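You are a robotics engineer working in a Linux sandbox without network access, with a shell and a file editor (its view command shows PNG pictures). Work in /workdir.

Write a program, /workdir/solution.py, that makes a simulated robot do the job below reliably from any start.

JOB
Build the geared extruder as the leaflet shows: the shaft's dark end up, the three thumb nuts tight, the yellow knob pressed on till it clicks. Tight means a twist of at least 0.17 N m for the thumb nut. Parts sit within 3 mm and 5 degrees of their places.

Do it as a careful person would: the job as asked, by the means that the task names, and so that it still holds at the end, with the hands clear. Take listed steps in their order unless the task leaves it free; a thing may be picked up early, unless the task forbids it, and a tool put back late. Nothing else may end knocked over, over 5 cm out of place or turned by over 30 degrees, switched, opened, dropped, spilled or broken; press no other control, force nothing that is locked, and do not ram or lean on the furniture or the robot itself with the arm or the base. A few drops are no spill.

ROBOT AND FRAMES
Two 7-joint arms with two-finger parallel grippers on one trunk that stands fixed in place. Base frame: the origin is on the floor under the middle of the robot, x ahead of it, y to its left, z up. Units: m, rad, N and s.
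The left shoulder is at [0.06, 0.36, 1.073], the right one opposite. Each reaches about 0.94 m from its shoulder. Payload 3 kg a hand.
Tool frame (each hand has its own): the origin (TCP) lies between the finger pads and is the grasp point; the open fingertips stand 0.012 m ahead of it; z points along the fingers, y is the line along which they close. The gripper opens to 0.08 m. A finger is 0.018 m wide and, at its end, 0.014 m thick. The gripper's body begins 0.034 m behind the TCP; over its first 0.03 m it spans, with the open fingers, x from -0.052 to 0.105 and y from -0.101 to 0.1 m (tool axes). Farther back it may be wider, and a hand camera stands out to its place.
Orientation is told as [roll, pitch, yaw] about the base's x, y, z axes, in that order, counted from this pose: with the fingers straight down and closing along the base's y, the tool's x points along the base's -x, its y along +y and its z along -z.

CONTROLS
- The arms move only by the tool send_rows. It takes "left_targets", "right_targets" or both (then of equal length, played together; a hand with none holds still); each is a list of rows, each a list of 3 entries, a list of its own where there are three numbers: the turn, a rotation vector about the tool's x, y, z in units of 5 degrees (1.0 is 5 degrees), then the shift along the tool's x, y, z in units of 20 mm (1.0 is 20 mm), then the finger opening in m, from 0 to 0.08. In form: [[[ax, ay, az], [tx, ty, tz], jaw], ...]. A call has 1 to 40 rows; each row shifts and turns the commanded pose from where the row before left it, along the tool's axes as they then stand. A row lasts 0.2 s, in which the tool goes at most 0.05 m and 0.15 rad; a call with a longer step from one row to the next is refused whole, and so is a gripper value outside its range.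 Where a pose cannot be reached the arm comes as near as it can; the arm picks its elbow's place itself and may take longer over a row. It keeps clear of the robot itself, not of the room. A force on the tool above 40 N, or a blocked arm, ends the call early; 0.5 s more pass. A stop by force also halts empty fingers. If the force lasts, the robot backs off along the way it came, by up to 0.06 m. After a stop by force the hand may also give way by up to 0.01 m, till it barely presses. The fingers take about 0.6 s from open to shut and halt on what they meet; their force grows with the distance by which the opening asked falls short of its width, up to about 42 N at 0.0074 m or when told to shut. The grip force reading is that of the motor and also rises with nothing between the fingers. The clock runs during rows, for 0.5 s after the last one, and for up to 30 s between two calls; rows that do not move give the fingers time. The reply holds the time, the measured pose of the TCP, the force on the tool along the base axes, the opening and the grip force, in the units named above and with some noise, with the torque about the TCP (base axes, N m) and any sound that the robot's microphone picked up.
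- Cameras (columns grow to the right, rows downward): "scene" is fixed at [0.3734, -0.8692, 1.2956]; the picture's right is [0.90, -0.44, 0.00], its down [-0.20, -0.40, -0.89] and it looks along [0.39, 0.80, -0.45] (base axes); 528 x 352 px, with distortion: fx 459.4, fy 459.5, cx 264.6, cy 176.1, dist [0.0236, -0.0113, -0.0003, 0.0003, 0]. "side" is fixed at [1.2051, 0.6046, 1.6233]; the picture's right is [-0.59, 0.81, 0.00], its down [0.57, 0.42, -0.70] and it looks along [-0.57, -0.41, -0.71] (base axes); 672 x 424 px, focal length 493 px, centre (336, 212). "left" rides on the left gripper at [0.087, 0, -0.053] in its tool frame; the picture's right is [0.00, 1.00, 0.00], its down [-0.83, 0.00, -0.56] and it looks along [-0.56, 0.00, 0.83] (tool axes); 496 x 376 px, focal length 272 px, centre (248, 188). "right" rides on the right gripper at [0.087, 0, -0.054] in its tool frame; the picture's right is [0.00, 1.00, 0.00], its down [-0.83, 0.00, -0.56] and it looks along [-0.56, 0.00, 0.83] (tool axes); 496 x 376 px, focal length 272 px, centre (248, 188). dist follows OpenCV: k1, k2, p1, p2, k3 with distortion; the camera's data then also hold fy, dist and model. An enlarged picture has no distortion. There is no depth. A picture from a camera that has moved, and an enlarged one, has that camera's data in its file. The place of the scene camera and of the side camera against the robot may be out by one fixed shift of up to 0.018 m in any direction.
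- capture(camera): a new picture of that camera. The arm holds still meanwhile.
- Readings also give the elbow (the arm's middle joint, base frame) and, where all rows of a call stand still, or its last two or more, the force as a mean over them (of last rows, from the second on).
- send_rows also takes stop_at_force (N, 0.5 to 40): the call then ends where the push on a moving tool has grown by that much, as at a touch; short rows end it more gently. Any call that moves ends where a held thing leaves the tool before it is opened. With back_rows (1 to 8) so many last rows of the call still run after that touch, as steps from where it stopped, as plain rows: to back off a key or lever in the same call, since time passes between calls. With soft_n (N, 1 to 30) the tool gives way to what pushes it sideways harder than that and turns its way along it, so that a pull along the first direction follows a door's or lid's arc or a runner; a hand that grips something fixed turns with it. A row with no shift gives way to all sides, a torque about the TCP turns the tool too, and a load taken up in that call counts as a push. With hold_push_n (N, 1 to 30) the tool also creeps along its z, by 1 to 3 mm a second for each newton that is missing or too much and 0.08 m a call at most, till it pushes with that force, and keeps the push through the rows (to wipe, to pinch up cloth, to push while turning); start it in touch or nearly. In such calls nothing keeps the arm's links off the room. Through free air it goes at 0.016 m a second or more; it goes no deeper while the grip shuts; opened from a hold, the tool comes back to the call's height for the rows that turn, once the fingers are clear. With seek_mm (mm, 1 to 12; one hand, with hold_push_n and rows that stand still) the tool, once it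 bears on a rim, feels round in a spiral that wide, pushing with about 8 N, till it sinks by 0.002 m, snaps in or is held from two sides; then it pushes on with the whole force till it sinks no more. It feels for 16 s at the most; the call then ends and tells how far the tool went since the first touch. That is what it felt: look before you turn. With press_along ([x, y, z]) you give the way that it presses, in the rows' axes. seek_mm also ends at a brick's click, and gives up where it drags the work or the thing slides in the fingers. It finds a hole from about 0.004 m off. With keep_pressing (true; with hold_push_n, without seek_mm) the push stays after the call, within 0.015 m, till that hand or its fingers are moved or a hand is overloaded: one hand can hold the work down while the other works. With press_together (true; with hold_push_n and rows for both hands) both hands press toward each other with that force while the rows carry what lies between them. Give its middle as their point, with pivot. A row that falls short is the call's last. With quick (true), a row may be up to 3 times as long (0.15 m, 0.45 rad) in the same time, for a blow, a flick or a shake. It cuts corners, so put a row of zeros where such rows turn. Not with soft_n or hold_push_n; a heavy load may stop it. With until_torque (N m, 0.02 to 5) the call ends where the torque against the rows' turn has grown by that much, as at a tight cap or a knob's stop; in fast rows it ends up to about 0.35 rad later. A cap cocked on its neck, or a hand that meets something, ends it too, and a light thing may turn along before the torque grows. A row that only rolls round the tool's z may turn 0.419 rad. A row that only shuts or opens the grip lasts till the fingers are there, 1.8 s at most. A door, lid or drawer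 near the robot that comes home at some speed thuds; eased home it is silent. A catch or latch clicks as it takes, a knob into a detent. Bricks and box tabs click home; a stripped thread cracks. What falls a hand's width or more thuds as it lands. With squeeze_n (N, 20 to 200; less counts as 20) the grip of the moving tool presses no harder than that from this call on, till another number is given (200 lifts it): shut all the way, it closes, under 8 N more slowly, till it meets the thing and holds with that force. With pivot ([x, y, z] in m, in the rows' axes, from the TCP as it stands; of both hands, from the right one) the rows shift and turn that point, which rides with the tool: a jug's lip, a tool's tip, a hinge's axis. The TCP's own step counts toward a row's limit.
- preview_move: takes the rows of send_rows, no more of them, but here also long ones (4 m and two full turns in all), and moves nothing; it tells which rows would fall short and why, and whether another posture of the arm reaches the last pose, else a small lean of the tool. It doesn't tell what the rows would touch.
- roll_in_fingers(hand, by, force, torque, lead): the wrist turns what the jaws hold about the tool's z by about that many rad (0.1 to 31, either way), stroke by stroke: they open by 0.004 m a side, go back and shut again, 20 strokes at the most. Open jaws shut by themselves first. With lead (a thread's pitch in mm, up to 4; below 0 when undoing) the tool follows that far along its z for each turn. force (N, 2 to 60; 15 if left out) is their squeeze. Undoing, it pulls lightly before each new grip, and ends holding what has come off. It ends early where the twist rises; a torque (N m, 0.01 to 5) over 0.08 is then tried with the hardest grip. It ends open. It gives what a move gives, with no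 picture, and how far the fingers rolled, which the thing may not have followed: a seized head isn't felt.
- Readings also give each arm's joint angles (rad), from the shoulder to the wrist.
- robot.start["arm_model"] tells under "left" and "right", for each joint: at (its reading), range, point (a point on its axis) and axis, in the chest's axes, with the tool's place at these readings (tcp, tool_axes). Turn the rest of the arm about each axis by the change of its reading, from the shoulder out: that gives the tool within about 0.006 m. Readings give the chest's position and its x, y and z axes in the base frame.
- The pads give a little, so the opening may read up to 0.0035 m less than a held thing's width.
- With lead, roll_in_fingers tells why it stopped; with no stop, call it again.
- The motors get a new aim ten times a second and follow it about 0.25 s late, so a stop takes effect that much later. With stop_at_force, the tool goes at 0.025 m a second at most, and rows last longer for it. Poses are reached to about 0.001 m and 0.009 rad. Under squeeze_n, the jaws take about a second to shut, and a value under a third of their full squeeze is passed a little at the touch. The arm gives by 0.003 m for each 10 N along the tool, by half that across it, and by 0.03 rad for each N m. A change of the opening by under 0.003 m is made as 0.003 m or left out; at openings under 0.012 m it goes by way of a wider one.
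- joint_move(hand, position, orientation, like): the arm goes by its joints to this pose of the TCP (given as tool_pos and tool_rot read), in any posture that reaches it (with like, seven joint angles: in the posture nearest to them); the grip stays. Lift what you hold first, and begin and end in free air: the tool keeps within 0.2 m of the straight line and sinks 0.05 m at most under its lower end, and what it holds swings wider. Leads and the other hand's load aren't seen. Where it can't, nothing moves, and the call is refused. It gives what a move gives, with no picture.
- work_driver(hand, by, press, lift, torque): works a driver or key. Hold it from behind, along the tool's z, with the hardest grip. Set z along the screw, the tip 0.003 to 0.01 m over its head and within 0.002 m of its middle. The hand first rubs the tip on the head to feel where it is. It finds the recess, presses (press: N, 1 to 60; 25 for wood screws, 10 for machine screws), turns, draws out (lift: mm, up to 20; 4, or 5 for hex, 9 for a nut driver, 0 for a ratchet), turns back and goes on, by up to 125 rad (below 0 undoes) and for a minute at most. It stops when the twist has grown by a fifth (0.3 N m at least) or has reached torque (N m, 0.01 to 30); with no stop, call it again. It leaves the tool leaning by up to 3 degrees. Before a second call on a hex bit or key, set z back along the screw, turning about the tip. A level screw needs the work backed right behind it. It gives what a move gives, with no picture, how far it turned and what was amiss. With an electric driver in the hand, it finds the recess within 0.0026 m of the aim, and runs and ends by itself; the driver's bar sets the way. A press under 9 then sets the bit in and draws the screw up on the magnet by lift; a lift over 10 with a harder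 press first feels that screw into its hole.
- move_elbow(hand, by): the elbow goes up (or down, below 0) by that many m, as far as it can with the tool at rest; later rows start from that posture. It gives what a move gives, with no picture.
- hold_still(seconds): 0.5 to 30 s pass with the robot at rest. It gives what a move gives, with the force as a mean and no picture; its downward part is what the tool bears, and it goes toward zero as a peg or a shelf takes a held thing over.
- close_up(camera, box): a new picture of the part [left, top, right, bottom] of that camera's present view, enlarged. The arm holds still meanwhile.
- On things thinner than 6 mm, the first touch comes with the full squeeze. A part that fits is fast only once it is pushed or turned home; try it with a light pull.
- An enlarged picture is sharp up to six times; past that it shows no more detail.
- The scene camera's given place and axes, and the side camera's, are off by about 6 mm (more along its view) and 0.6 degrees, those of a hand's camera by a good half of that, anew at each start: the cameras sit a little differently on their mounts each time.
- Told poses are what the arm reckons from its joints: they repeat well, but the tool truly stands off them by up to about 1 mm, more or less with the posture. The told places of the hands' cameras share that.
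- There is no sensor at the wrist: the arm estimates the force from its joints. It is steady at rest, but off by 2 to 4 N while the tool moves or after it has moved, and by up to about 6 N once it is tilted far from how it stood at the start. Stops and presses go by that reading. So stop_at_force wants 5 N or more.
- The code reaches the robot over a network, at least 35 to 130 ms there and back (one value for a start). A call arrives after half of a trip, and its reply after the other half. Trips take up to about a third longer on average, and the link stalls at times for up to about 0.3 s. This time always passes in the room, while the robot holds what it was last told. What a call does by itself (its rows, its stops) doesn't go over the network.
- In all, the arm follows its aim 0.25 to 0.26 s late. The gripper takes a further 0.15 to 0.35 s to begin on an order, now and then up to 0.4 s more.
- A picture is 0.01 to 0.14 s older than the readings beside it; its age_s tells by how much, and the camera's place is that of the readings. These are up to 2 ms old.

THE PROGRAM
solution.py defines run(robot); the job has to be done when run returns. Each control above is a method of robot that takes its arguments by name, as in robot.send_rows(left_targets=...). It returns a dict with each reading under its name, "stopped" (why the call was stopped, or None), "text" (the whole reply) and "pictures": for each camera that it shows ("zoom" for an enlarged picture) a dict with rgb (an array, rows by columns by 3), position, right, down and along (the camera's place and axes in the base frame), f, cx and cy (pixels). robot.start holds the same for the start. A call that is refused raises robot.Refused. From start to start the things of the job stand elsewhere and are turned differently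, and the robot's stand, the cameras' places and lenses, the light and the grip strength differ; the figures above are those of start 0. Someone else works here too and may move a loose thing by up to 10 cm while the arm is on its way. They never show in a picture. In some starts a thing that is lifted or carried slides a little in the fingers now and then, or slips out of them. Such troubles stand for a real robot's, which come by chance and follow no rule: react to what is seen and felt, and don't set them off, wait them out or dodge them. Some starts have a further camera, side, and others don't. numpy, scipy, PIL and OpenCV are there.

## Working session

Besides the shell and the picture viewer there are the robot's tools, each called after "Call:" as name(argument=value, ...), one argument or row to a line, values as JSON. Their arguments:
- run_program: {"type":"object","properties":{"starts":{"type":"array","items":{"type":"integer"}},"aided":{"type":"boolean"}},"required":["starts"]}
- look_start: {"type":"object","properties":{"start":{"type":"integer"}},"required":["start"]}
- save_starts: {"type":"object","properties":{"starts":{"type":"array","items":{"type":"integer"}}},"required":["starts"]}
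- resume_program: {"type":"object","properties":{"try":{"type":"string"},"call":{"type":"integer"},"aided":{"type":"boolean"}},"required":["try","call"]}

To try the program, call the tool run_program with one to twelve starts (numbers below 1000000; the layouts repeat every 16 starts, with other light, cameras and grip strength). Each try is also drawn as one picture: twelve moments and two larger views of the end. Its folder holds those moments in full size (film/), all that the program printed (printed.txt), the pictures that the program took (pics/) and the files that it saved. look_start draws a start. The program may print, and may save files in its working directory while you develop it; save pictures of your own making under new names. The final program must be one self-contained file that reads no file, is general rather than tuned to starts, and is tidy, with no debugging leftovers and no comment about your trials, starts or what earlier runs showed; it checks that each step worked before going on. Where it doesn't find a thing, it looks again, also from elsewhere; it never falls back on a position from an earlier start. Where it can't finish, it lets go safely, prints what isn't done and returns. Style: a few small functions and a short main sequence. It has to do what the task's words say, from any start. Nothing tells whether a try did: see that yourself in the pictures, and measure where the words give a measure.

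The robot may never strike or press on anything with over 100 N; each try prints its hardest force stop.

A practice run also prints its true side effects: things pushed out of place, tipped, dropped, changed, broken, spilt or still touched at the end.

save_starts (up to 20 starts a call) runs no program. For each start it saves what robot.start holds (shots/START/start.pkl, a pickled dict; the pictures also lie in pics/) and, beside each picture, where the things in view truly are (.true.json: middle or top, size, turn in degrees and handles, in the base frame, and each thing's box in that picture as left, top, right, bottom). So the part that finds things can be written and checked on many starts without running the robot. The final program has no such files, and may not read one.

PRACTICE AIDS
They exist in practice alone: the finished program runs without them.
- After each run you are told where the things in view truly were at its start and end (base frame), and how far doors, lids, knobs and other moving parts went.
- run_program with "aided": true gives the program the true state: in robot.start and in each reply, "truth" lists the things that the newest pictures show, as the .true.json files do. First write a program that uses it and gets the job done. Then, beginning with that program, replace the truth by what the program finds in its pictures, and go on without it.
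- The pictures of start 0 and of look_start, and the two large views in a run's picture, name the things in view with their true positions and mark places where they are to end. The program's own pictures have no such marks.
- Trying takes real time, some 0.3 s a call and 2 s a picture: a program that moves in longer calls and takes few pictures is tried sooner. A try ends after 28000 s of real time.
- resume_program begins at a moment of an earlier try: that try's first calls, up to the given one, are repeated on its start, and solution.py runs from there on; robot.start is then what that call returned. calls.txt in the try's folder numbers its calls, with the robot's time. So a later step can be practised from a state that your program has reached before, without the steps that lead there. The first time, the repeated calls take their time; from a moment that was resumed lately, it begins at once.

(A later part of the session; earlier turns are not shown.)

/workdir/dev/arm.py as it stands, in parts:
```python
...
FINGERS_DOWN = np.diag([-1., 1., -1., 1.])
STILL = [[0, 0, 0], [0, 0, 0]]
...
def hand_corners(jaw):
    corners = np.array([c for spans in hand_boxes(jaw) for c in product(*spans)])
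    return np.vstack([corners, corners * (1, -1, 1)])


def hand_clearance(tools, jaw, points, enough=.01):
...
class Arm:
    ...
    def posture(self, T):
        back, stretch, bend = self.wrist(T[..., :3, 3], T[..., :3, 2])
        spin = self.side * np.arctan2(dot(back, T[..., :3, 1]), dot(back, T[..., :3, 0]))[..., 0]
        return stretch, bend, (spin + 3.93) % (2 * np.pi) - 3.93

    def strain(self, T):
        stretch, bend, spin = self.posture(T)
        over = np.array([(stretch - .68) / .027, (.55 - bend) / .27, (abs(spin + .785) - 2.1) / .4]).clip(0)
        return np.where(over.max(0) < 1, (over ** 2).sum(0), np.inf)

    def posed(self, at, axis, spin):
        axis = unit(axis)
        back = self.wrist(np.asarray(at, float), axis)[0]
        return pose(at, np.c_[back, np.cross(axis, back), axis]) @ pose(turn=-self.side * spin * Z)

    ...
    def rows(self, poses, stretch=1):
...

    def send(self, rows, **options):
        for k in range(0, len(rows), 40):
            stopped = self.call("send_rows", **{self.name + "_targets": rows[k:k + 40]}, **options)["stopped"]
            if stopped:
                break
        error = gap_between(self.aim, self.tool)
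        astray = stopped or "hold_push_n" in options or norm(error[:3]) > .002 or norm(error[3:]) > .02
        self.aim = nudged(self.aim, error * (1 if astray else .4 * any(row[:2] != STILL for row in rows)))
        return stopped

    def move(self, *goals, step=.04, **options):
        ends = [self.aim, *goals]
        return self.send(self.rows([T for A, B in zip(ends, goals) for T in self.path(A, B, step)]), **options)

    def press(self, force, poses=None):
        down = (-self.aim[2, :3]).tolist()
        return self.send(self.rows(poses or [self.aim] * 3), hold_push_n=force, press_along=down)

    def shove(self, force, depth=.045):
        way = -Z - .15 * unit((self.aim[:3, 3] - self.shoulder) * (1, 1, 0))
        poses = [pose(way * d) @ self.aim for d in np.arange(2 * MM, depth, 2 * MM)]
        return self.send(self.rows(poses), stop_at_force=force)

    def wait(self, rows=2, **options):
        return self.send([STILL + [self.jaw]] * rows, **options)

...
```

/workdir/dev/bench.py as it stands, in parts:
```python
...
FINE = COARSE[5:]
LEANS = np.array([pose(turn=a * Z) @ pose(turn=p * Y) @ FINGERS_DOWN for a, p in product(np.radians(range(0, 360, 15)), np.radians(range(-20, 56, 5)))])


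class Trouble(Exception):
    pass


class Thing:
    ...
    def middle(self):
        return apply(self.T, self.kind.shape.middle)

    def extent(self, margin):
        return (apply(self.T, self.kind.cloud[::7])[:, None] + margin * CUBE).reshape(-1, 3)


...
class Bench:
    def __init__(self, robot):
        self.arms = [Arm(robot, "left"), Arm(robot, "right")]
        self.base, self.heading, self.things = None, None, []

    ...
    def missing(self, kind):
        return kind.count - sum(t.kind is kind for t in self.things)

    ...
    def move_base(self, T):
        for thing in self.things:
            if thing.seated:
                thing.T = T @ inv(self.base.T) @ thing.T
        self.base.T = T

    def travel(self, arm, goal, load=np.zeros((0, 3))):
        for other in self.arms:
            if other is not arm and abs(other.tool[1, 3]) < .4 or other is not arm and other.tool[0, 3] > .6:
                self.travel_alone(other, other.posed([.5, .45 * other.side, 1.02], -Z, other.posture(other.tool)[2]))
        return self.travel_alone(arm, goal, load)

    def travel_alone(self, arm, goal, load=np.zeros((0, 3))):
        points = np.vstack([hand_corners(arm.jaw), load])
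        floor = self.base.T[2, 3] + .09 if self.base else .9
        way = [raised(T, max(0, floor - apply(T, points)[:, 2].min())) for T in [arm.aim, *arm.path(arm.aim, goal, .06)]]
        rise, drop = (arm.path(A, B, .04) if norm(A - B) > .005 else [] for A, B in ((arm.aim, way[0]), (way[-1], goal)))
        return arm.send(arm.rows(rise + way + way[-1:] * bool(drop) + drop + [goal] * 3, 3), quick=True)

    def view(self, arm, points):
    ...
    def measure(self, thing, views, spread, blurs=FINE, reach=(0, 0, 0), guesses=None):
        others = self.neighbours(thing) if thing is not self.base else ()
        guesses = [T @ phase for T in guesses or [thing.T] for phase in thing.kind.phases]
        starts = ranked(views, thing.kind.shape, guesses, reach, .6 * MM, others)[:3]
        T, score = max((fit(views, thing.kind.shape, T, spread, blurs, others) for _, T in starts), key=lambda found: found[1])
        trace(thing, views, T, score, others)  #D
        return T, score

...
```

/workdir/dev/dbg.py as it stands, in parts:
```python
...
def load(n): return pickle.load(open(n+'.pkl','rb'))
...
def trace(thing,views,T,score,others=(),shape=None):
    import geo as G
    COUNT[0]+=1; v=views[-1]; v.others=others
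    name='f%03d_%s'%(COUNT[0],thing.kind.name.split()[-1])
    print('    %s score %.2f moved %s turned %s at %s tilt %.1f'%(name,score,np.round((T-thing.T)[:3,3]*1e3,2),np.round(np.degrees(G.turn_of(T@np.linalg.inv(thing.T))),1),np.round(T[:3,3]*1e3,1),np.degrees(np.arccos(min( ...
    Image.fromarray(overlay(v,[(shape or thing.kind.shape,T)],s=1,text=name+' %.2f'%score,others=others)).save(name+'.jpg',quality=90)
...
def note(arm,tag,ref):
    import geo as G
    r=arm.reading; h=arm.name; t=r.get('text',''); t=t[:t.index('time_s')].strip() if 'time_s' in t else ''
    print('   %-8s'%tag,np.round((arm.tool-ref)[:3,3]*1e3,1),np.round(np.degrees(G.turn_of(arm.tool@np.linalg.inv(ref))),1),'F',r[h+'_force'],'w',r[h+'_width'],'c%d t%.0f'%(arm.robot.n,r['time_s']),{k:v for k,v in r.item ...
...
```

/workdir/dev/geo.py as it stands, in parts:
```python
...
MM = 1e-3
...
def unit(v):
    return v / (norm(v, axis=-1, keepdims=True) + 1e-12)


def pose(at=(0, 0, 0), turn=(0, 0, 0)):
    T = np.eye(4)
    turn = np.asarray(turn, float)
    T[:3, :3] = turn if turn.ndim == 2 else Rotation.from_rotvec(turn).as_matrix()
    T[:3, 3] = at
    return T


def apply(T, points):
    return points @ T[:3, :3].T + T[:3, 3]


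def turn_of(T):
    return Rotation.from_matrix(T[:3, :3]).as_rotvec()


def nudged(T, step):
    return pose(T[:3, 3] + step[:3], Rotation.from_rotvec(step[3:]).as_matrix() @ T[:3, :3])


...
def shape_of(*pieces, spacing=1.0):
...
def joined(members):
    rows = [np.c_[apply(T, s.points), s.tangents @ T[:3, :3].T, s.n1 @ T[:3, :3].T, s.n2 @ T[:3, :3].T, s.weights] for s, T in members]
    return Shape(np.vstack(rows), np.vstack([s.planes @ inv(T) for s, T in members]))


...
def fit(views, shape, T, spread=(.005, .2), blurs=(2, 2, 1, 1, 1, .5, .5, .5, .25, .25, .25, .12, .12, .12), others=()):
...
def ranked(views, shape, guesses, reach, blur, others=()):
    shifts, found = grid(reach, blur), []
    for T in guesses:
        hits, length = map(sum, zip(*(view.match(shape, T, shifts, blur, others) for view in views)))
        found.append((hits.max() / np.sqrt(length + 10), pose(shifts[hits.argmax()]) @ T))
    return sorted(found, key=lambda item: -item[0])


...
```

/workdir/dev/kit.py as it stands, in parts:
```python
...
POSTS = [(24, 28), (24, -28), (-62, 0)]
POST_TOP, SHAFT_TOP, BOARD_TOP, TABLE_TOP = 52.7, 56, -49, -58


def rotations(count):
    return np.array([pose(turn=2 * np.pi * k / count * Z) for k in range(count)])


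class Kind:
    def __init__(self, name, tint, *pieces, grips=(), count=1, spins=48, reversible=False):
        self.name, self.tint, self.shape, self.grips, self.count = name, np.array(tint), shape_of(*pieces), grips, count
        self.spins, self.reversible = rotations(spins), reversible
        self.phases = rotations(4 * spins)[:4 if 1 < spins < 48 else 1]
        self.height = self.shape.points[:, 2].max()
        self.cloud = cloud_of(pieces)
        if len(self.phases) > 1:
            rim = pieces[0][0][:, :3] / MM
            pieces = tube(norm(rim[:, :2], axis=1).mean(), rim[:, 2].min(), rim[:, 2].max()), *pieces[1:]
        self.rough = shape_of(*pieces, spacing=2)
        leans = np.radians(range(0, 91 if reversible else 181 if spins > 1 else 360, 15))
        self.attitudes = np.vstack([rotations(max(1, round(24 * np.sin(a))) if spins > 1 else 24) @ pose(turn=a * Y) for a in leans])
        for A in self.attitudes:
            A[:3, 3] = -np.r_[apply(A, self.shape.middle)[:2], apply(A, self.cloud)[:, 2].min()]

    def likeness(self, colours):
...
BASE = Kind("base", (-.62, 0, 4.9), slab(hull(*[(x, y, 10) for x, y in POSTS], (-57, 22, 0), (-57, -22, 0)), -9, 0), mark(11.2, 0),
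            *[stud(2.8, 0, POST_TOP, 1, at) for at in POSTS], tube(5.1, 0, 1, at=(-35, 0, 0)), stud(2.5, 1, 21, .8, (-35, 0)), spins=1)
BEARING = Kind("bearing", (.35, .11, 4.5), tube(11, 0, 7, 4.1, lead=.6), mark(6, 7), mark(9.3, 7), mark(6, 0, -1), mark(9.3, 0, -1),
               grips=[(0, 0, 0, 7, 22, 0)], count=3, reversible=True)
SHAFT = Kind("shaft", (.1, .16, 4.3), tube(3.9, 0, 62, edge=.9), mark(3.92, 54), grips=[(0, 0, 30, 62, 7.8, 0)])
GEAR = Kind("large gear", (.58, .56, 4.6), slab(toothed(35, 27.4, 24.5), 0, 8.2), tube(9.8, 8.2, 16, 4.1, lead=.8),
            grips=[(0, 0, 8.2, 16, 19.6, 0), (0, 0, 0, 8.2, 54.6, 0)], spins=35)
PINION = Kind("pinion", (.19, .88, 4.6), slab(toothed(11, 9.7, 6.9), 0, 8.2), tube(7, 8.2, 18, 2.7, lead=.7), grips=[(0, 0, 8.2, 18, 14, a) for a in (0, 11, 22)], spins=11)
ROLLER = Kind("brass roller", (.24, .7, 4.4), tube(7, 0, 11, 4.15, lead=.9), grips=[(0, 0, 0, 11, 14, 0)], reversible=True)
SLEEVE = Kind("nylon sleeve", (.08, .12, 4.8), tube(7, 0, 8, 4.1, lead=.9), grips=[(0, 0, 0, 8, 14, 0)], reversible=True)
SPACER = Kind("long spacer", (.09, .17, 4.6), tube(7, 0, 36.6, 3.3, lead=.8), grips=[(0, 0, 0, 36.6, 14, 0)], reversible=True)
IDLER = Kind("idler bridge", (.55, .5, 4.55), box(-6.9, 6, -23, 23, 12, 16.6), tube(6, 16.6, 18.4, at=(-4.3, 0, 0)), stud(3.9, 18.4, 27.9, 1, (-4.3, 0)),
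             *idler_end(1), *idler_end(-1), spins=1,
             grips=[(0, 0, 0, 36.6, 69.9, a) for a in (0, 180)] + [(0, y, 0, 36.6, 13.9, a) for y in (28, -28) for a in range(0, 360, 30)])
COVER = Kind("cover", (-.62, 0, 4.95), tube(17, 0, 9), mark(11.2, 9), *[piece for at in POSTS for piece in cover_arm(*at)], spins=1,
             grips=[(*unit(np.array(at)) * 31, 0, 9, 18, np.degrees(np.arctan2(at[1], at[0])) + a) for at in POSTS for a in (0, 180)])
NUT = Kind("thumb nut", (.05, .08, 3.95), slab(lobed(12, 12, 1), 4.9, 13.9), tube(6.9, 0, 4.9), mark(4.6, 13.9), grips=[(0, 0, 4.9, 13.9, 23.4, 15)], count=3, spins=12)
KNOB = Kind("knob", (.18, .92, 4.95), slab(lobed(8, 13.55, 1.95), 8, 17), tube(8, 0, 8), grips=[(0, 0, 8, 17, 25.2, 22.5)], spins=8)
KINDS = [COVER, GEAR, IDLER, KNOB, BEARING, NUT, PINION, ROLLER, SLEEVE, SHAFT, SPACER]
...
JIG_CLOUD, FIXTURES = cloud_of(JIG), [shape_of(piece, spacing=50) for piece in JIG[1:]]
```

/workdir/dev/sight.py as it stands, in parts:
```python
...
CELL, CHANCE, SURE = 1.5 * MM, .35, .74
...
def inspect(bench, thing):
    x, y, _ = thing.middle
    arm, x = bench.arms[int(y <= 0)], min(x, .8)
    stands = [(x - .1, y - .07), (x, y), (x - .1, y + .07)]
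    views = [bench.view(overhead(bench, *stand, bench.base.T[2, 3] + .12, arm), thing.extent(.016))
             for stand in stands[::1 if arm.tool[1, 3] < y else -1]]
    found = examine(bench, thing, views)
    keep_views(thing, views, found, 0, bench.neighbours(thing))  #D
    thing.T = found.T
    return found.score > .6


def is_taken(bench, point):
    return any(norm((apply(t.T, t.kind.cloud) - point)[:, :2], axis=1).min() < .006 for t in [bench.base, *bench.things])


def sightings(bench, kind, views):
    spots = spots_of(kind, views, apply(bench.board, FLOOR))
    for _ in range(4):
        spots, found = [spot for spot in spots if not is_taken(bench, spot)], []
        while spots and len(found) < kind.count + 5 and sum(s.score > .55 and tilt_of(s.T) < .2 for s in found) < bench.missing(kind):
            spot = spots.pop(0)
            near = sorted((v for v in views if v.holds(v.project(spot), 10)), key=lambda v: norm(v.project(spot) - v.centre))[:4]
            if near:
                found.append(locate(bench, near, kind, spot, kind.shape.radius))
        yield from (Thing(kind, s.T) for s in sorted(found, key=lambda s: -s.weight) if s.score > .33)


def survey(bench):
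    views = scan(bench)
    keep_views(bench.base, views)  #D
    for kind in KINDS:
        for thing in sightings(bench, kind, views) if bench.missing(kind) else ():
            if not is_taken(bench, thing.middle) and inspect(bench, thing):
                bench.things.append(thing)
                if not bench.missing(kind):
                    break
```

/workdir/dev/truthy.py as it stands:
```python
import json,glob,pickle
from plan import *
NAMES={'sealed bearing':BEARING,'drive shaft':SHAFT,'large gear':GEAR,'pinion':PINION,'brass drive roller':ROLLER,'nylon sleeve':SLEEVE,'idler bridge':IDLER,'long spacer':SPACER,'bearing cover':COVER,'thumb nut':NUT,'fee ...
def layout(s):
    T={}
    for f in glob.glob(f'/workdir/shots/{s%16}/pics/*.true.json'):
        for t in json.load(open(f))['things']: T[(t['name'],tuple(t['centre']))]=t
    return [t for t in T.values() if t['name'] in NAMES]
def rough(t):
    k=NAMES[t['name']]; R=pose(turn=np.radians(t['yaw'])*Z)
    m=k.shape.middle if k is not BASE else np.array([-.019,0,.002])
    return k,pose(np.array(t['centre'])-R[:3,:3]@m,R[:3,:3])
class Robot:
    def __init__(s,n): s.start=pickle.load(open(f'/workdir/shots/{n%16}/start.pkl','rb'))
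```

```bash
cd /workdir/dev; cp work.py /tmp/work_old.py; cp plan.py /tmp/plan_old.py
cat > plan.py <<'E'
from arm import *
from kit import *

GAP = 1.8 * MM
PITCHES = np.radians([0, 180] + [sign * a for a in (4, 8, 12, 16, 22, 29, 36, 44, 52, *range(62, 175, 11)) for sign in (1, -1)])
DEPTHS = (1.5, 2.7, 3.4, 4.2, 5.3, 7, 8.3, 9.5, 11, 13, 15, 18, 25)
FLIP = pose(turn=np.pi * X)
Grasp = namedtuple("Grasp", "cost tool width")
Plan = namedtuple("Plan", "cost arm grasp start goal")


def raised(T, height):
    return pose(height * Z) @ T


def turned(T, angle, about):
    return pose(about, angle * Z) @ pose(-about) @ T


def tilt_of(T):
    return np.arccos(np.clip(T[..., 2, 2], -1, 1))


def crowding(gap):
    return np.where(gap > .7 * MM, (2 * MM / np.maximum(gap, .1 * MM)) ** 2, np.inf)


def grip_top(grip):
    return pose(np.array([grip.x, grip.y, grip.top]) * MM, np.radians(grip.heading) * Z)


@cache
def grasps_of(kind, grip, pitch):
    top, lean = grip_top(grip), pose(turn=pitch * Y) @ FINGERS_DOWN @ pose(-FINGERTIP * Z)
    shifts = product(np.arange(-7.5, 8, 2.5), [0], 9 * abs(np.sin(pitch)) - np.array(DEPTHS))
    tools = top @ np.array([pose(np.array(shift) * MM) for shift in shifts]) @ lean
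    line = apply(top, -np.arange(.125, grip.top - grip.bottom, .25)[:, None] * Z * MM)
    found = []
    for tool, gap in zip(tools, hand_clearance(tools, grip.width * MM + 2 * GAP, kind.cloud)):
        across, _, along = apply(inv(tool) @ np.eye(4), line).T / MM
        held = (abs(across) < 8.5) & (along > -5) & (along < 12.4)
        if held.sum() >= 11 and along[held].min() < 10:
            cover = (18 / held.sum()) ** 2 + (2 / (12.4 - along[held].min())) ** 2 + (across[held].mean() / 7) ** 2
            lever = norm(apply(inv(tool), kind.shape.middle)[:2]) / .02
            found.append(Grasp(float(cover + crowding(gap) / 2 + lever), tool, grip.width * MM))
    return sorted(found, key=lambda grasp: grasp.cost)


def alike(kind, T):
    poses = T @ kind.spins
    return np.vstack([poses, poses @ pose(kind.height * Z) @ FLIP]) if kind.reversible else poses


class Room:
    def __init__(self, board, things, near):
        points = np.vstack([apply(board, JIG_CLOUD), *[apply(t.T, t.kind.cloud) for t in things]])
        distance = norm(points[:, :2] - near[:2], axis=1)
        self.board, self.points = board, points[(distance < .06) | (distance < .2) & (np.arange(len(points)) % 3 == 0)]

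    def clearance(self, tools, jaw, enough=.008):
        local = inv(self.board) @ tools
        x, y, z = (local[:, :3, :3] @ hand_corners(jaw).T + local[:, :3, 3:]).transpose(1, 0, 2)
        height = z - TABLE_TOP * MM
        leaflet = np.where(height < .32, .16 + .4 * height - y, 1)
        return np.minimum(hand_clearance(tools, jaw, self.points, enough), np.min([height, leaflet, .65 - abs(x)], (0, 2)))

    def cheapest(self, tools, jaw, costs, limit):
        order = np.argsort(costs)
        best, choice = limit, None
        for k in np.array_split(order, len(order) // 12 + 1):
            k = k[costs[k] < best]
            total = costs[k] + crowding(self.clearance(tools[k], jaw)) if len(k) else []
            for j in np.argsort(total):
                way_out = np.array([raised(tools[k[j]], h) for h in (.005, .012, .025, .04, .06)])
                if total[j] < best and self.clearance(way_out, jaw).min() > .7 * MM:
                    best, choice = total[j], k[j]
        return best, choice


def effort(arm, tools, lean=.6, twist=0):
    costs = ((np.pi - tilt_of(tools)) / lean) ** 2 + (tools[:, 2, 1] / .15) ** 2
    fair = (tools[:, 2, 2] < -.45) & (abs(tools[:, 2, 1]) < .45)
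    if fair.any():
        others = [raised(tools[fair], .06)] + [tools[fair].copy()] * (twist != 0)
        others[-1][:, :3, :3] = pose(turn=twist * Z)[:3, :3] @ others[-1][:, :3, :3]
        costs[fair] += arm.strain(np.array([tools[fair], *others])).max(0)
    return np.where(fair, costs, np.inf)


def best_plan(arms, kind, starts, here, goals, goal_costs, there, twist=0, limit=40):
    ways = []
    for grip, pitch, arm in product(kind.grips, PITCHES, arms):
        tool = grip_top(grip) @ pose(turn=pitch * Y) @ FINGERS_DOWN
        picks = effort(arm, starts @ tool, .75)
        if picks.min() < limit:
            places = goal_costs + effort(arm, goals @ tool, .55, twist)
            ways.append((picks.min() + places.min(), arm, grip, pitch, picks, places))
    best = Plan(limit, None, None, None, None)
    for least, arm, grip, pitch, picks, places in sorted(ways, key=lambda way: way[0]):
        for grasp in grasps_of(kind, grip, pitch) if least < best.cost else ():
            jaw, spare = grasp.width + 2 * GAP, best.cost - grasp.cost
            if least >= spare:
                break
            pick_cost, start = here.cheapest(starts @ grasp.tool, jaw, picks, spare - places.min())
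            if start is not None:
                place_cost, goal = there.cheapest(goals @ grasp.tool, jaw, places, spare - pick_cost)
                if goal is not None:
                    best = Plan(grasp.cost + pick_cost + place_cost, arm, grasp, starts[start], goals[goal])
    return best if best.arm else None
E
sed -i 's/apply(inv(tool) @ np.eye(4), line)/apply(inv(tool), line)/' plan.py
python - <<'E'
s=open('kit.py').read()
s=s.replace("POST_TOP, SHAFT_TOP, BOARD_TOP, TABLE_TOP = 52.7, 56, -49, -58\n","POST_TOP, SHAFT_TOP, BOARD_TOP, TABLE_TOP = 52.7, 56, -49, -58\nGrip = namedtuple(\"Grip\", \"x y bottom top width heading\")\n")
s=s.replace("self.name, self.tint, self.shape, self.grips, self.count = name, np.array(tint), shape_of(*pieces), grips, count","self.name, self.tint, self.count = name, np.array(tint), count\n        self.shape, self.grips = shape_of(*pieces), [Grip(*grip) for grip in grips]")
s=s.replace('''        self.attitudes = np.vstack([rotations(max(1, round(24 * np.sin(a))) if spins > 1 else 24) @ pose(turn=a * Y) for a in leans])
        for A in self.attitudes:
            A[:3, 3] = -np.r_[apply(A, self.shape.middle)[:2], apply(A, self.cloud)[:, 2].min()]
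''','''        self.attitudes = np.vstack([rotations(max(1, round(24 * np.sin(a))) if spins > 1 else 24) @ self.resting(pose(turn=a * Y)) for a in leans])
        foot = norm(self.cloud[self.cloud[:, 2] < .3 * MM, :2], axis=1).max() if spins > 1 else 0
        self.tipping = np.arctan(foot / (.6 * self.height))

    def resting(self, T):
        return pose(-np.r_[apply(T, self.shape.middle)[:2], apply(T, self.cloud)[:, 2].min()]) @ T
''')
open('kit.py','w').write(s)
s=open('arm.py').read()
s=s.replace("STILL = ","FINGERTIP = 12.4 * MM\nSTILL = ",1)
open('arm.py','w').write(s)
s=open('bench.py').read()
s=s.replace("        self.base, self.heading, self.things = None, None, []","        self.base, self.heading, self.hold, self.things, self.decoys = None, None, None, [], []")
s=s.replace('''        return self.travel_alone(arm, goal, load)
''','''        self.travel_alone(arm, goal)
''').replace("def travel(self, arm, goal, load=np.zeros((0, 3))):","def travel(self, arm, goal):")
s=s.replace('''            if other is not arm and abs(other.tool[1, 3]) < .4 or other is not arm and other.tool[0, 3] > .6:
                self.travel_alone(other, other.posed([.5, .45 * other.side, 1.02], -Z, other.posture(other.tool)[2]))
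''','''            if other is not arm:
                self.park(other)
''')
s=s.replace('''    def travel_alone(self, arm, goal, load=np.zeros((0, 3))):
        points = np.vstack([hand_corners(arm.jaw), load])
''','''    def park(self, arm):
        if abs(arm.tool[1, 3]) < .4 or arm.tool[0, 3] > .6:
            self.travel_alone(arm, arm.posed([.5, .45 * arm.side, 1.02], -Z, arm.posture(arm.tool)[2]))

    def travel_alone(self, arm, goal):
        points = hand_corners(arm.jaw)
        if self.hold and self.hold.arm is arm:
            points = np.vstack([points, apply(self.hold.offset, self.hold.thing.kind.cloud)])
''')
s=s.replace('''        return arm.send(arm.rows(rise + way + way[-1:] * bool(drop) + drop + [goal] * 3, 3), quick=True)
''','''        stopped = arm.send(arm.rows(rise + way + way[-1:] * bool(drop) + drop + [goal] * 3, 3), quick=True)
        if stopped:
            raise Trouble(stopped)
''')
s=s.replace("class Trouble(Exception)","Hold = namedtuple(\"Hold\", \"arm thing offset width\")\n\n\nclass Trouble(Exception)").replace("56, 5)))])\n\n\nHold","56, 5)))])\nHold")
s=s.replace('''        guesses = [T @ phase for T in guesses or [thing.T] for phase in thing.kind.phases]
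''','''        guesses = [T @ phase for T in guesses or [thing.T] for phase in thing.kind.phases]
''')
open('bench.py','w').write(s)
s=open('sight.py').read()
s=s.replace("return found.score > .6","return found.score > .55 and found.weight > 16")
s=s.replace("if not is_taken(bench, thing.middle) and inspect(bench, thing):","if not is_taken(bench, thing.middle) and inspect(bench, thing) and all(norm(thing.middle - p) > .01 for p in bench.decoys):")
s=s.replace("sum(s.score > .55 and tilt_of(s.T) < .2 for s in found)","sum(s.score > SURE - .04 and tilt_of(s.T) < .2 for s in found)").replace("if s.score > .33)","if s.score > .42)")
open('sight.py','w').write(s)
E
cat > work.py <<'E'
from sight import *
from dbg import note, tell  #D

Seat = namedtuple("Seat", "kind at entry drops tight presses", defaults=(None, ()))
STEPS = [Seat(BEARING, (0, 0, -6), 0, (4,), None, (-2,)),
         Seat(SHAFT, (0, 0, -6), 1, (0,)),
         Seat(GEAR, (0, 0, 1), SHAFT_TOP, (0, 3, 6)),
         Seat(PINION, (-35, 0, 1), 21, (0, 2, 4)),
         Seat(ROLLER, (0, 0, 17), SHAFT_TOP, (0, 3, 6, 10)),
         Seat(SLEEVE, (0, 0, 28), SHAFT_TOP, (0, 3, 6)),
         Seat(SPACER, (-62, 0, 0), POST_TOP, (0, 3, 6)),
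         Seat(IDLER, (24, 0, 0), POST_TOP, (0, 3, 6)),
         Seat(BEARING, (19.7, 0, 18.4), 27.9, (7.5,), None, (-2, 5)),
         Seat(COVER, (0, 0, 36.6), POST_TOP, (0, 2, 4)),
         Seat(BEARING, (0, 0, 39.6), SHAFT_TOP, (4,), 54.2, (5,)),
         *[Seat(NUT, (*at, 45.6), POST_TOP, (5,)) for at in POSTS],
         Seat(KNOB, (0, 0, 48.5), SHAFT_TOP, (0,), 51.5, (-2,))]
HOVER, THREAD_PITCH, FIRST_TURN, LOBE = 75 * MM, MM, np.radians(-55), np.radians(30)


def nearest(poses, T):
    return poses[np.argmin(norm((poses - T)[:, :3, :3], axis=(1, 2)))]


def heading_of(T):
    return np.arctan2(T[1, 0], T[0, 0])


def seat_pose(bench, seat):
    spin = 0
    if seat.kind is PINION:
        gear = heading_of(inv(bench.base.T) @ next(t.T for t in bench.things if t.kind is GEAR))
        spin = ((np.pi - gear) * len(GEAR.spins) - np.pi) / len(PINION.spins)
    return bench.base.T @ pose(np.array(seat.at) * MM, spin * Z)


def plan_move(bench, thing, T, goals, costs, twist=0):
    here, there = (bench.room(apply(P, thing.kind.shape.middle), thing) for P in (T, goals[0]))
    return best_plan(bench.arms, thing.kind, alike(thing.kind, T), here, goals, costs, there, twist)


def plan_to_seat(bench, thing, T, seat):
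    goals = np.vstack([raised(seat_pose(bench, seat) @ thing.kind.spins, h * MM) for h in seat.drops])
    costs = np.repeat(np.linspace(0, 1.4, len(seat.drops)) ** 2, len(thing.kind.spins))
    return plan_move(bench, thing, T, goals, costs, FIRST_TURN if seat.kind is NUT else 0)


def free_spot(bench, thing):
    spots = apply(bench.board, np.array([(x, -152, TABLE_TOP) for x in range(-200, 201, 10)]) * MM)
    taken = np.vstack([apply(t.T, t.kind.cloud) for t in [bench.base, *bench.things] if t is not thing])
    space = norm(spots[:, None, :2] - taken[:, :2], axis=2).min(1)
    return spots[np.argmax(np.minimum(space, .06 + thing.kind.shape.radius) - .05 * abs(spots[:, 1] - thing.middle[1]))]


def plan_to_table(bench, thing, spot):
    kind = thing.kind
    top = thing.T[:3, 2] * (np.sign(thing.T[2, 2]) if kind.reversible else 1)
    tilt, squared = np.arccos(np.clip(top[2], -1, 1)), pose(turn=-np.radians(kind.grips[0].heading) * Z)
    leans = {share * kind.tipping: 3 * share for share in (.55, .3, 0) if share == 0 or tilt > .3}
    if tilt > 2.1:
        leans.update({lean: 8 + 3 * lean for lean in (1.1, 1.35, 1.6)})
    elif tilt > .5 and unit(top[:2])[0] > -.8:
        leans[tilt] = 10
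    goals, costs = [], []
    for (lean, cost), side in product(leans.items(), (1, -1)):
        poses = pose(spot) @ rotations(24) @ kind.resting(pose(turn=side * lean * Y) @ squared)
        if cost > 8:
            cost = cost + 8 * (1 + unit(poses[:, :2, 2])[:, 0])
        elif len(kind.spins) == 1:
            cost = cost + 1 - poses[:, :3, 0] @ bench.base.T[:3, 0]
        goals += list(poses)
        costs += list(cost + np.zeros(24))
    return plan_move(bench, thing, thing.T, np.array(goals), np.array(costs))


def choose_plan(bench, thing, seat):
    direct = plan_to_seat(bench, thing, thing.T, seat)
    if direct and direct.cost < 7:
        return direct, True
    spot = free_spot(bench, thing)
    later, first = plan_to_seat(bench, thing, pose(spot, bench.base.T[:3, :3]), seat), plan_to_table(bench, thing, spot)
    print('   costs', [p and round(float(p.cost), 1) for p in (direct, later, first)])  #D
    if first and later and (not direct or later.cost + first.cost / 2 + 2 < direct.cost):
        return first, False
    if not direct:
        raise Trouble("no way to take it")
    return direct, True


def height_over(arm, goal):
    return (arm.tool - goal)[2, 3]


def glide(arm, goal, careful=(0,), lean=np.zeros(3), force=8):
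    poses, left = [], max(1e-6, (arm.aim - goal)[2, 3])
    while left > 0:
        left -= MM if any(-3 * MM < left - h < 5 * MM for h in careful) else 4 * MM
        poses.append(pose((Z + lean) * max(left, 0)) @ goal)
    return arm.send(arm.rows(poses), stop_at_force=force)


def rise(arm, height, force=20):
    return arm.move(raised(arm.aim, height), step=.004, stop_at_force=force)


def check_grip(bench):
    if bench.hold.arm.width < bench.hold.width - .0045:
        raise Trouble("it is not in the fingers")


def approach(bench, arm, tool, room):
    heights = np.arange(.04, .13, .015)
    clear = room.clearance(np.array([raised(tool, h) for h in heights]), arm.jaw) > .004
    bench.travel(arm, raised(tool, max(heights[1:][~clear[:-1]], default=heights[0])))


def pick(bench, thing, plan):
    arm, grasp, room = plan.arm, plan.grasp, bench.room(thing.middle, thing)
    arm.jaw = min(.08, grasp.width + .04)
    approach(bench, arm, plan.start @ grasp.tool, room)
    T, score = bench.measure(thing, [bench.view(arm, thing.extent(.008))], (.002, .002, .0007, .02, .02, .1), reach=(.006, .006, 0))
    if score < .38:
        raise Trouble("it is not where it was")
    thing.T, start = T, nearest(alike(thing.kind, T), plan.start)
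    tool = start @ grasp.tool
    jaws = np.minimum(.08, grasp.width + 2 * GAP + np.arange(4) * 2 * MM)
    arm.jaw = float(max(jaws, key=lambda jaw: min(room.clearance(tool[None], jaw)[0], 2 * MM) + jaw / 100))
    arm.move(raised(tool, max(.03, height_over(arm, tool) - .01)))
    glide(arm, tool)
    note(arm, 'at grasp', tool)  #D
    if height_over(arm, tool) > 2.5 * MM:
        raise Trouble("the fingers cannot get round it")
    arm.grip(0, squeeze_n=200)
    bench.hold = Hold(arm, thing, inv(arm.tool) @ start, grasp.width)
    rise(arm, .02, 25)
    note(arm, 'lifted', tool)  #D
    check_grip(bench)


def check_hold(bench):
    arm, thing, offset, _ = bench.hold
    check_grip(bench)
    thing.T = arm.tool @ offset
    view = bench.view(arm, thing.extent(.008))
    thing.T = view.tool @ offset
    heights = [raised(thing.T, h * MM) for h in range(-12, 7, 3)]
    T, score = bench.measure(thing, [view], (.0006, .03), reach=(.0015, .0015, .0015), guesses=heights)
    print('   in hand', (inv(view.tool) @ T - offset)[:3, 3] / MM, np.degrees(turn_of(inv(view.tool) @ T @ inv(offset))))  #D
    if score < .3:
        raise Trouble("it sits badly in the fingers")
    thing.T, bench.hold = T, bench.hold._replace(offset=inv(view.tool) @ T)


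def release(bench, opening=2 * GAP):
    arm, thing, offset, width = bench.hold
    thing.T, bench.hold = arm.tool @ offset, None
    arm.grip(width + opening)
    rise(arm, .03, 15)


def set_down(bench, goal):
    arm, _, offset, _ = bench.hold
    bench.travel(arm, raised(goal, .025) @ inv(offset))
    glide(arm, raised(goal, -.0005) @ inv(offset))
    check_grip(bench)
    release(bench, .012)


def look_at_base(bench, arm):
    view, base = bench.view(arm, bench.base.extent(.004)), bench.base.T
    fixed = [t for t in bench.things if t.seated and t.kind in (IDLER, COVER)]
    whole = joined([(t.kind.shape, inv(base) @ t.T) for t in [bench.base, *fixed]])
    others = [(t.kind.shape, t.T) for t in bench.things if t not in fixed and norm(t.middle - bench.base.middle) < .09]
    start = ranked([view], whole, [base], (.005, .005, 0), .6 * MM, others)[0][1]
    T, score = fit([view], whole, start, (.002, .002, .001, .007, .007, .02), FINE, others)
    trace(bench.base, [view], T, score, others, whole)  #D
    if score < .4:
        raise Trouble("the base is not where it was")
    bench.move_base(T)
    return view


def feel_round(arm, depth, axis, wobble):
    centre, turns = arm.aim, np.sqrt(np.arange(1, 29) / 3.5)
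    spiral = np.c_[.9 * MM * turns * np.cos(2 * np.pi * turns), .9 * MM * turns * np.sin(2 * np.pi * turns), wobble * np.sin(np.arange(28))]
    arm.press(10)
    for stretch in np.split(spiral, 7):
        note(arm, 'feel', centre)  #D
        if arm.tool[2, 3] < depth:
            break
        arm.press(6, [pose((x, y, (arm.aim - centre)[2, 3])) @ turned(centre, angle, axis) for x, y, angle in stretch])
    return arm.tool[2, 3] < depth


def slide_down(bench, goal, entry, lean, slack):
    arm, thing, offset, _ = bench.hold
    tool, wobble = goal @ inv(offset), {PINION: .25, IDLER: .02, COVER: .02}.get(thing.kind, 0)
    for _ in range(4):
        glide(arm, tool, (0, entry), lean)
        note(arm, 'slid', tool)  #D
        check_grip(bench)
        if height_over(arm, tool) > slack and not feel_round(arm, max(arm.tool[2, 3] - 3 * MM, tool[2, 3] + slack), goal[:3, 3], wobble):
            return False
        if height_over(arm, tool) < slack:
            return True
        tool = pose(-(Z + lean) * height_over(arm, tool)) @ arm.tool
    return False


def shaft_lean(bench, view):
    shaft = next(t for t in bench.things if t.kind is SHAFT)
    shaft.T = bench.measure(shaft, [view], (.0002, .03))[0]
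    return (apply(shaft.T, SHAFT.height * Z) - apply(bench.base.T, SHAFT_TOP * MM * Z)) * (1, 1, 0)


def insert(bench, goal, seat):
    arm, local = bench.hold.arm, inv(bench.base.T) @ goal
    local[2, 3] = seat.tight * MM if seat.tight else local[2, 3]
    for _ in range(3):
        bench.travel(arm, raised(bench.base.T @ local, HOVER - local[2, 3]) @ inv(bench.hold.offset))
        check_hold(bench)
        view = look_at_base(bench, arm)
        off_axis = shaft_lean(bench, view) / (SHAFT_TOP * MM) if seat.entry == SHAFT_TOP else np.zeros(3)
        goal, entry = pose(off_axis * local[2, 3]) @ bench.base.T @ local, seat.entry * MM - local[2, 3]
        if slide_down(bench, goal, entry, off_axis, .9 * MM if seat.kind is BEARING else 2 * MM):
            return
        if rise(arm, .02, 15) and arm.width > bench.hold.width - .0045:
            return
    raise Trouble("it does not slide on")


def look_at_seat(bench, arm, thing, seat):
    arm.move(raised(arm.aim, max(0, bench.base.T[2, 3] + .095 - arm.aim[2, 3])))
    arm.jaw = min(.08, arm.jaw + .03)
    arm.wait(3)
    home = nearest(alike(seat.kind, seat_pose(bench, seat)), thing.T)
    thing.T, thing.seated = pose(home[:3, 3], thing.T[:3, :3]) if not seat.kind.reversible else seat_pose(bench, seat), True
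    view = look_at_base(bench, arm)
    heights = np.arange(0, seat.entry - seat.at[2] + 2, 3) * MM
    T, score = bench.measure(thing, [view], (.0005, .0005, .002, .04, .04, .1), reach=(0, 0, .0015), guesses=[raised(thing.T, h) for h in heights])
    print('   seated at', (inv(bench.base.T) @ T)[:3, 3] / MM - seat.at)  #D
    if score < .35:
        raise Trouble("it is not in its place")
    thing.T = T
    return (inv(bench.base.T) @ T)[2, 3] - seat.at[2] * MM


def plan_push(bench, thing, seat, offset):
    top = raised(seat_pose(bench, seat), thing.kind.height + (offset < 0 < seat.presses[-1]) * 2.5 * MM)
    pokes = [pose(turn=pitch * Y) @ FINGERS_DOWN @ pose(np.array([7 * np.sign(pitch), side * (offset - 40), -12.4]) * MM)
             for pitch, side in product(np.radians((0, 5, -5, 10, -10)), (1, -1))]
    tools = (top @ rotations(48)[:, None] @ np.array(pokes)).reshape(-1, 4, 4)
    room = bench.room(top[:3, 3], thing)
    options = [(*room.cheapest(raised(tools, 3 * MM), .08, effort(arm, tools, .1), 40), arm) for arm in bench.arms]
    cost, k, arm = min(options, key=lambda option: option[0])
    if k is None:
        raise Trouble("no way to press it")
    print('   push', arm.name, 'cost %.1f' % cost, 'pitch %.0f' % np.degrees(np.pi - tilt_of(tools[k])), 'tcp', (inv(bench.base.T) @ tools[k])[:3, 3] / MM)  #D
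    return arm, inv(bench.base.T) @ tools[k], room


def push_home(bench, thing, seat, force):
    for offset in seat.presses:
        arm, local, room = plan_push(bench, thing, seat, offset)
        arm.jaw = .08
        approach(bench, arm, bench.base.T @ local, room)
        look_at_base(bench, arm)
        glide(arm, raised(bench.base.T @ local, 4 * MM), (0, (thing.T - seat_pose(bench, seat))[2, 3] - 4 * MM))
        arm.shove(force)
        note(arm, 'pushed', bench.base.T @ local)  #D
        arm.move(raised(arm.aim, .045), step=.008)
    return arm


def widest_stroke(bench, thing, seat):
    home, room, best = seat_pose(bench, seat), bench.room(thing.middle, thing), (-np.inf,)
    for pitch, arm in product(PITCHES[abs(PITCHES) < .55], bench.arms):
        deep = [g for g in grasps_of(NUT, NUT.grips[0], pitch) if apply(g.tool, FINGERTIP * Z)[2] < 7 * MM]
        for grasp in deep[:6]:
            tools = home @ rotations(36) @ grasp.tool
            free = arm.strain(tools) < .8
            if free.any():
                free[free] = room.clearance(tools[free], grasp.width + 8 * MM) > 1.5 * MM
            for last in range(36):
                steps = min(np.argmin(np.r_[np.roll(free, -last), False]) - 1, 23)
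                merit = steps - grasp.cost - (pitch / .25) ** 2
                if merit > best[0]:
                    best = merit, arm, grasp, (last + steps) * LOBE / 3, steps * LOBE / 3
    return best[1:]


def stroke(arm, first, axis, angle, jaw):
    sweep = [turned(first, a, axis) for a in np.linspace(0, -angle, int(angle / .28) + 2)]
    for arm.jaw, poses in ((0., sweep[1:]), (jaw, sweep[-2::-1])):
        stopped = arm.send([STILL + [arm.jaw]] + arm.rows(poses, 3), quick=True, squeeze_n=34, steer=False)
        if not arm.jaw and arm.width < NUT.grips[0].width * MM - .0045:
            raise Trouble("the fingers missed the nut")
        if stopped and arm.jaw:
            arm.move(first)


def screw_down(bench, thing, seat):
    arm, grasp, start, span = widest_stroke(bench, thing, seat)
    print('   strokes', arm.name, 'span %.0f' % np.degrees(span), 'pitch %.0f' % np.degrees(np.pi - tilt_of(grasp.tool)), grasp.tool[:3, 3] / MM)  #D
    arm.jaw, phase = grasp.width + .008, None
    tool = seat_pose(bench, seat) @ pose(turn=start * Z) @ grasp.tool
    bench.travel(arm, raised(tool, .03))
    for _ in range(60):
        thing.T, score = bench.measure(thing, [bench.view(arm, thing.extent(.008))], (.001, .001, .001, .01, .01, .2), reach=(0, 0, .003))
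        home, axis = seat_pose(bench, seat), thing.T[:3, 3]
        left, turn = (axis - home[:3, 3])[2], (start - heading_of(inv(home) @ thing.T)) % LOBE
        tell('nut', left / MM, np.degrees(turn), score, (axis - home[:3, 3])[:2] / MM, arm)  #D
        if score < .3:
            raise Trouble("the nut is not on its post")
        if phase is not None and np.cos((turn - phase) * 2 * np.pi / LOBE) > .5:
            break
        phase, angle = turn, max(LOBE, (span - turn) // LOBE * LOBE)
        first = pose((axis - home[:3, 3]) * (1, 1, 0)) @ home @ pose(turn=(start - turn) * Z) @ grasp.tool
        glide(arm, first)
        arm.aim = first
        for _ in range(int(np.clip(left / THREAD_PITCH * 2 * np.pi / angle, 1, 4)) - 1):
            stroke(arm, first, axis, angle, grasp.width + .008)
        stroke(arm, first, axis, max(1.5 * LOBE, angle - LOBE / 2), grasp.width + .008)
    rise(arm, .03)
    return left


def fasten(bench, seat):
    arm, thing, offset, _ = bench.hold
    if seat.kind is NUT:
        axis = (arm.tool @ offset)[:3, 3]
        arm.press(4, [turned(arm.tool, a, axis) for a in np.linspace(0, FIRST_TURN, 12)])
        arm.move(raised(arm.aim, .003))
    if seat.tight:
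        arm.shove(27 if seat.kind is KNOB else 22)
        note(arm, 'shoved', bench.base.T @ pose(np.array(seat.at) * MM) @ inv(offset))  #D
    release(bench)
    return arm


def finish(bench, arm, thing, seat):
    left = look_at_seat(bench, arm, thing, seat)
    if seat.kind is NUT:
        left = screw_down(bench, thing, seat)
    for force in (28, 34) if seat.presses else ():
        if left > 1.2 * MM:
            left = look_at_seat(bench, push_home(bench, thing, seat, force), thing, seat)
    if left > 2 * MM:
        raise Trouble("it stands %.0f mm proud" % (left / MM))


def bring(bench, thing, seat):
    for _ in range(5):
        plan, direct = choose_plan(bench, thing, seat)
        tell('plan', plan, direct, bench, thing)  #D
        pick(bench, thing, plan)
        if direct:
            return insert(bench, plan.goal, seat)
        set_down(bench, plan.goal)
        if tilt_of(plan.goal) > .1 and not inspect(bench, thing):
            break
    raise Trouble("it does not come to stand upright")


def let_go(bench):
    if bench.hold:
        arm, thing, offset, width = bench.hold
        if arm.width > width - .0045:
            set_down(bench, pose(free_spot(bench, thing)) @ thing.kind.resting(arm.tool @ offset))
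        bench.hold = None
    for arm in bench.arms:
        arm.grip(arm.width + .002)
        bench.park(arm)


def find_again(bench, thing):
    thing.seated = False
    if not inspect(bench, thing):
        bench.things.remove(thing)


def mount(bench, seat):
    for _ in range(6):
        if bench.missing(seat.kind):
            survey(bench)
        loose = [t for t in bench.things if t.kind is seat.kind and not t.seated]
        if loose:
            thing = min(loose, key=lambda t: norm(t.middle - bench.base.middle))
            try:
                bring(bench, thing, seat)
                return finish(bench, fasten(bench, seat), thing, seat)
            except Trouble as trouble:
                print("The %s: %s; trying again." % (seat.kind.name, trouble))
                let_go(bench)
                find_again(bench, thing)
    raise Trouble("the %s could not be mounted" % seat.kind.name)
E
cat >> dbg.py <<'E'
def tell(what,*a):
    import geo as G
    if what=='plan':
        plan,direct,bench,thing=a; T=plan.grasp.tool; tl=np.linalg.inv(bench.base.T)@plan.goal@T; deg=lambda M:np.degrees(np.arccos(np.clip(M[2,2],-1,1)))
        print(thing.kind.name,'direct' if direct else 'staging',plan.arm.name,'cost %.1f g %.1f'%(plan.cost,plan.grasp.cost),'tilt %.0f>%.0f'%(deg(plan.start),deg(plan.goal)),'lean %.0f>%.0f'%(180-deg(plan.start@T),180-deg(plan.goal@T)),'w%.0f tcp'%(plan.grasp.width*1e3),np.round(T[:3,3]*1e3,1),'z %.1f'%((np.linalg.inv(bench.base.T)@plan.goal)[2,3]*1e3),'closing %.0f'%np.degrees(np.arctan2(tl[1,1],tl[0,1])),'call',getattr(plan.arm.robot,'n',0),'cpu %.0f'%__import__('time').process_time())
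    else: print('   nut left %.2f phase %.1f score %.2f'%a[:3],np.round(a[3],1),'c%d t%.0f'%(a[4].robot.n,a[4].reading['time_s']),__import__('time').strftime('%X'))
E
python - <<'E'
s=open('arm.py').read()
s=s.replace("def send(self, rows, **options):","def send(self, rows, steer=True, **options):")
s=s.replace('''        astray = stopped or "hold_push_n" in options or norm(error[:3]) > .002 or norm(error[3:]) > .02
        self.aim = nudged(self.aim, error * (1 if astray else .4 * any(row[:2] != STILL for row in rows)))
''','''        astray = "hold_push_n" in options or norm(error[:3]) > .002 or norm(error[3:]) > .02
        self.aim = nudged(self.aim, error * (1 if stopped or astray and steer else .4 * steer * any(row[:2] != STILL for row in rows)))
''')
open('arm.py','w').write(s)
E
cat > t_plan.py <<'E'
import sys,time
from dbg import *
from work import *
from truthy import *
np.set_printoptions(precision=1,suppress=True,linewidth=170)
REST={NUT:58,PINION:106,KNOB:57,SPACER:90}
def world(s):
    b=Bench(Robot(s)); K={k.name:k for k in KINDS}; L=layout(s)
    cover=[t for t in L if t['name']=='bearing cover'][0]; b.base=Thing(BASE,pose([.795,cover['centre'][1]+.209,.798],-np.pi/2*Z))
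    for n,T,_,_ in pickle.load(open('/tmp/ref%d.pkl'%s,'rb')):
        k=K[n]; t=min((t for t in L if NAMES[t['name']] is k),key=lambda t:norm(t['centre']-T[:3,3])); tilt=t['tilt']
        if tilt==0 or (tilt==180 and k.reversible): T=pose(turn=heading_of(T)*Z)
        elif len(k.spins)>1:
            h=np.arctan2(T[1,2],T[0,2]); T=pose(turn=h*Z)@pose(turn=np.radians(tilt)*Y)@pose(turn=-np.radians(k.grips[0].heading)*Z)
        T=pose(np.array(t['centre'])*(1,1,0)+t['foot_top_z'][0]*Z)@k.resting(T); b.things.append(Thing(k,T))
    return b
if __name__=='__main__':
  only=sys.argv[1].split(',')
  for s in map(int,sys.argv[2:]):
    b=world(s); print('layout',s,b.base.T[:3,3]*1e3)
    for seat in STEPS:
        thing=min((t for t in b.things if t.kind is seat.kind and not t.seated), key=lambda t: norm(t.middle - b.base.middle))
        for _ in range(4 if 'all' in only or thing.kind.name.split()[-1] in only or ('odd' in only and tilt_of(thing.T)>.05) else 0):
            try: plan,direct=choose_plan(b,thing,seat)
            except Trouble as e: print(thing.kind.name,'NO PLAN',np.degrees(tilt_of(thing.T))); break
            tell('plan',plan,direct,b,thing); thing.T=plan.goal
            if direct: break
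            k=thing.kind; h=np.arctan2(thing.T[1,2],thing.T[0,2]); spot=np.r_[thing.middle[:2],.74]
            if tilt_of(thing.T)>.9 and k in REST: thing.T=pose(spot,h*Z)@k.resting(pose(turn=np.radians(REST[k])*Y)@pose(turn=-np.radians(k.grips[0].heading)*Z))
            elif tilt_of(thing.T)<.7: thing.T=pose(spot)@k.resting(pose(turn=heading_of(thing.T)*Z))
        thing.T=seat_pose(b,seat); thing.seated=True
        if 'all' in only or 'push' in only:
            for o in seat.presses:
                try: plan_push(b,thing,seat,o)
                except Trouble as e: print(e)
            if seat.kind is NUT: arm,g,st,sp=widest_stroke(b,thing,seat); print('   strokes',arm.name,'span %.0f'%np.degrees(sp),'pitch %.0f'%np.degrees(np.pi-tilt_of(g.tool)),g.tool[:3,3]/MM,'g %.1f'%g.cost)
E
timeout 550 python t_plan.py all 5 | cut -c1-150
```

```text
Traceback (most recent call last):
  File "/workdir/dev/t_plan.py", line 3, in <module>
    from work import *
  File "/workdir/dev/work.py", line 1, in <module>
    from sight import *
  File "/workdir/dev/sight.py", line 1, in <module>
    from bench import *
  File "/workdir/dev/bench.py", line 1, in <module>
    from plan import *
  File "/workdir/dev/plan.py", line 2, in <module>
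    from kit import *
  File "/workdir/dev/kit.py", line 63, in <module>
    SHAFT = Kind("shaft", (.1, .16, 4.3), tube(3.9, 0, 62, edge=.9), mark(3.92, 54), grips=[(0, 0, 30, 62, 7.8, 0)])
  File "/workdir/dev/kit.py", line 26, in __init__
    foot = norm(self.cloud[self.cloud[:, 2] < .3 * MM, :2], axis=1).max() if spins > 1 else 0
           ~~~~~~~~~~~~~~~~~~~~~~~~~~~~~~~~~~~~~~~~~~~~~~~~~~~~~~~~~~~~^^
ValueError: zero-size array to reduction operation maximum which has no identity
```

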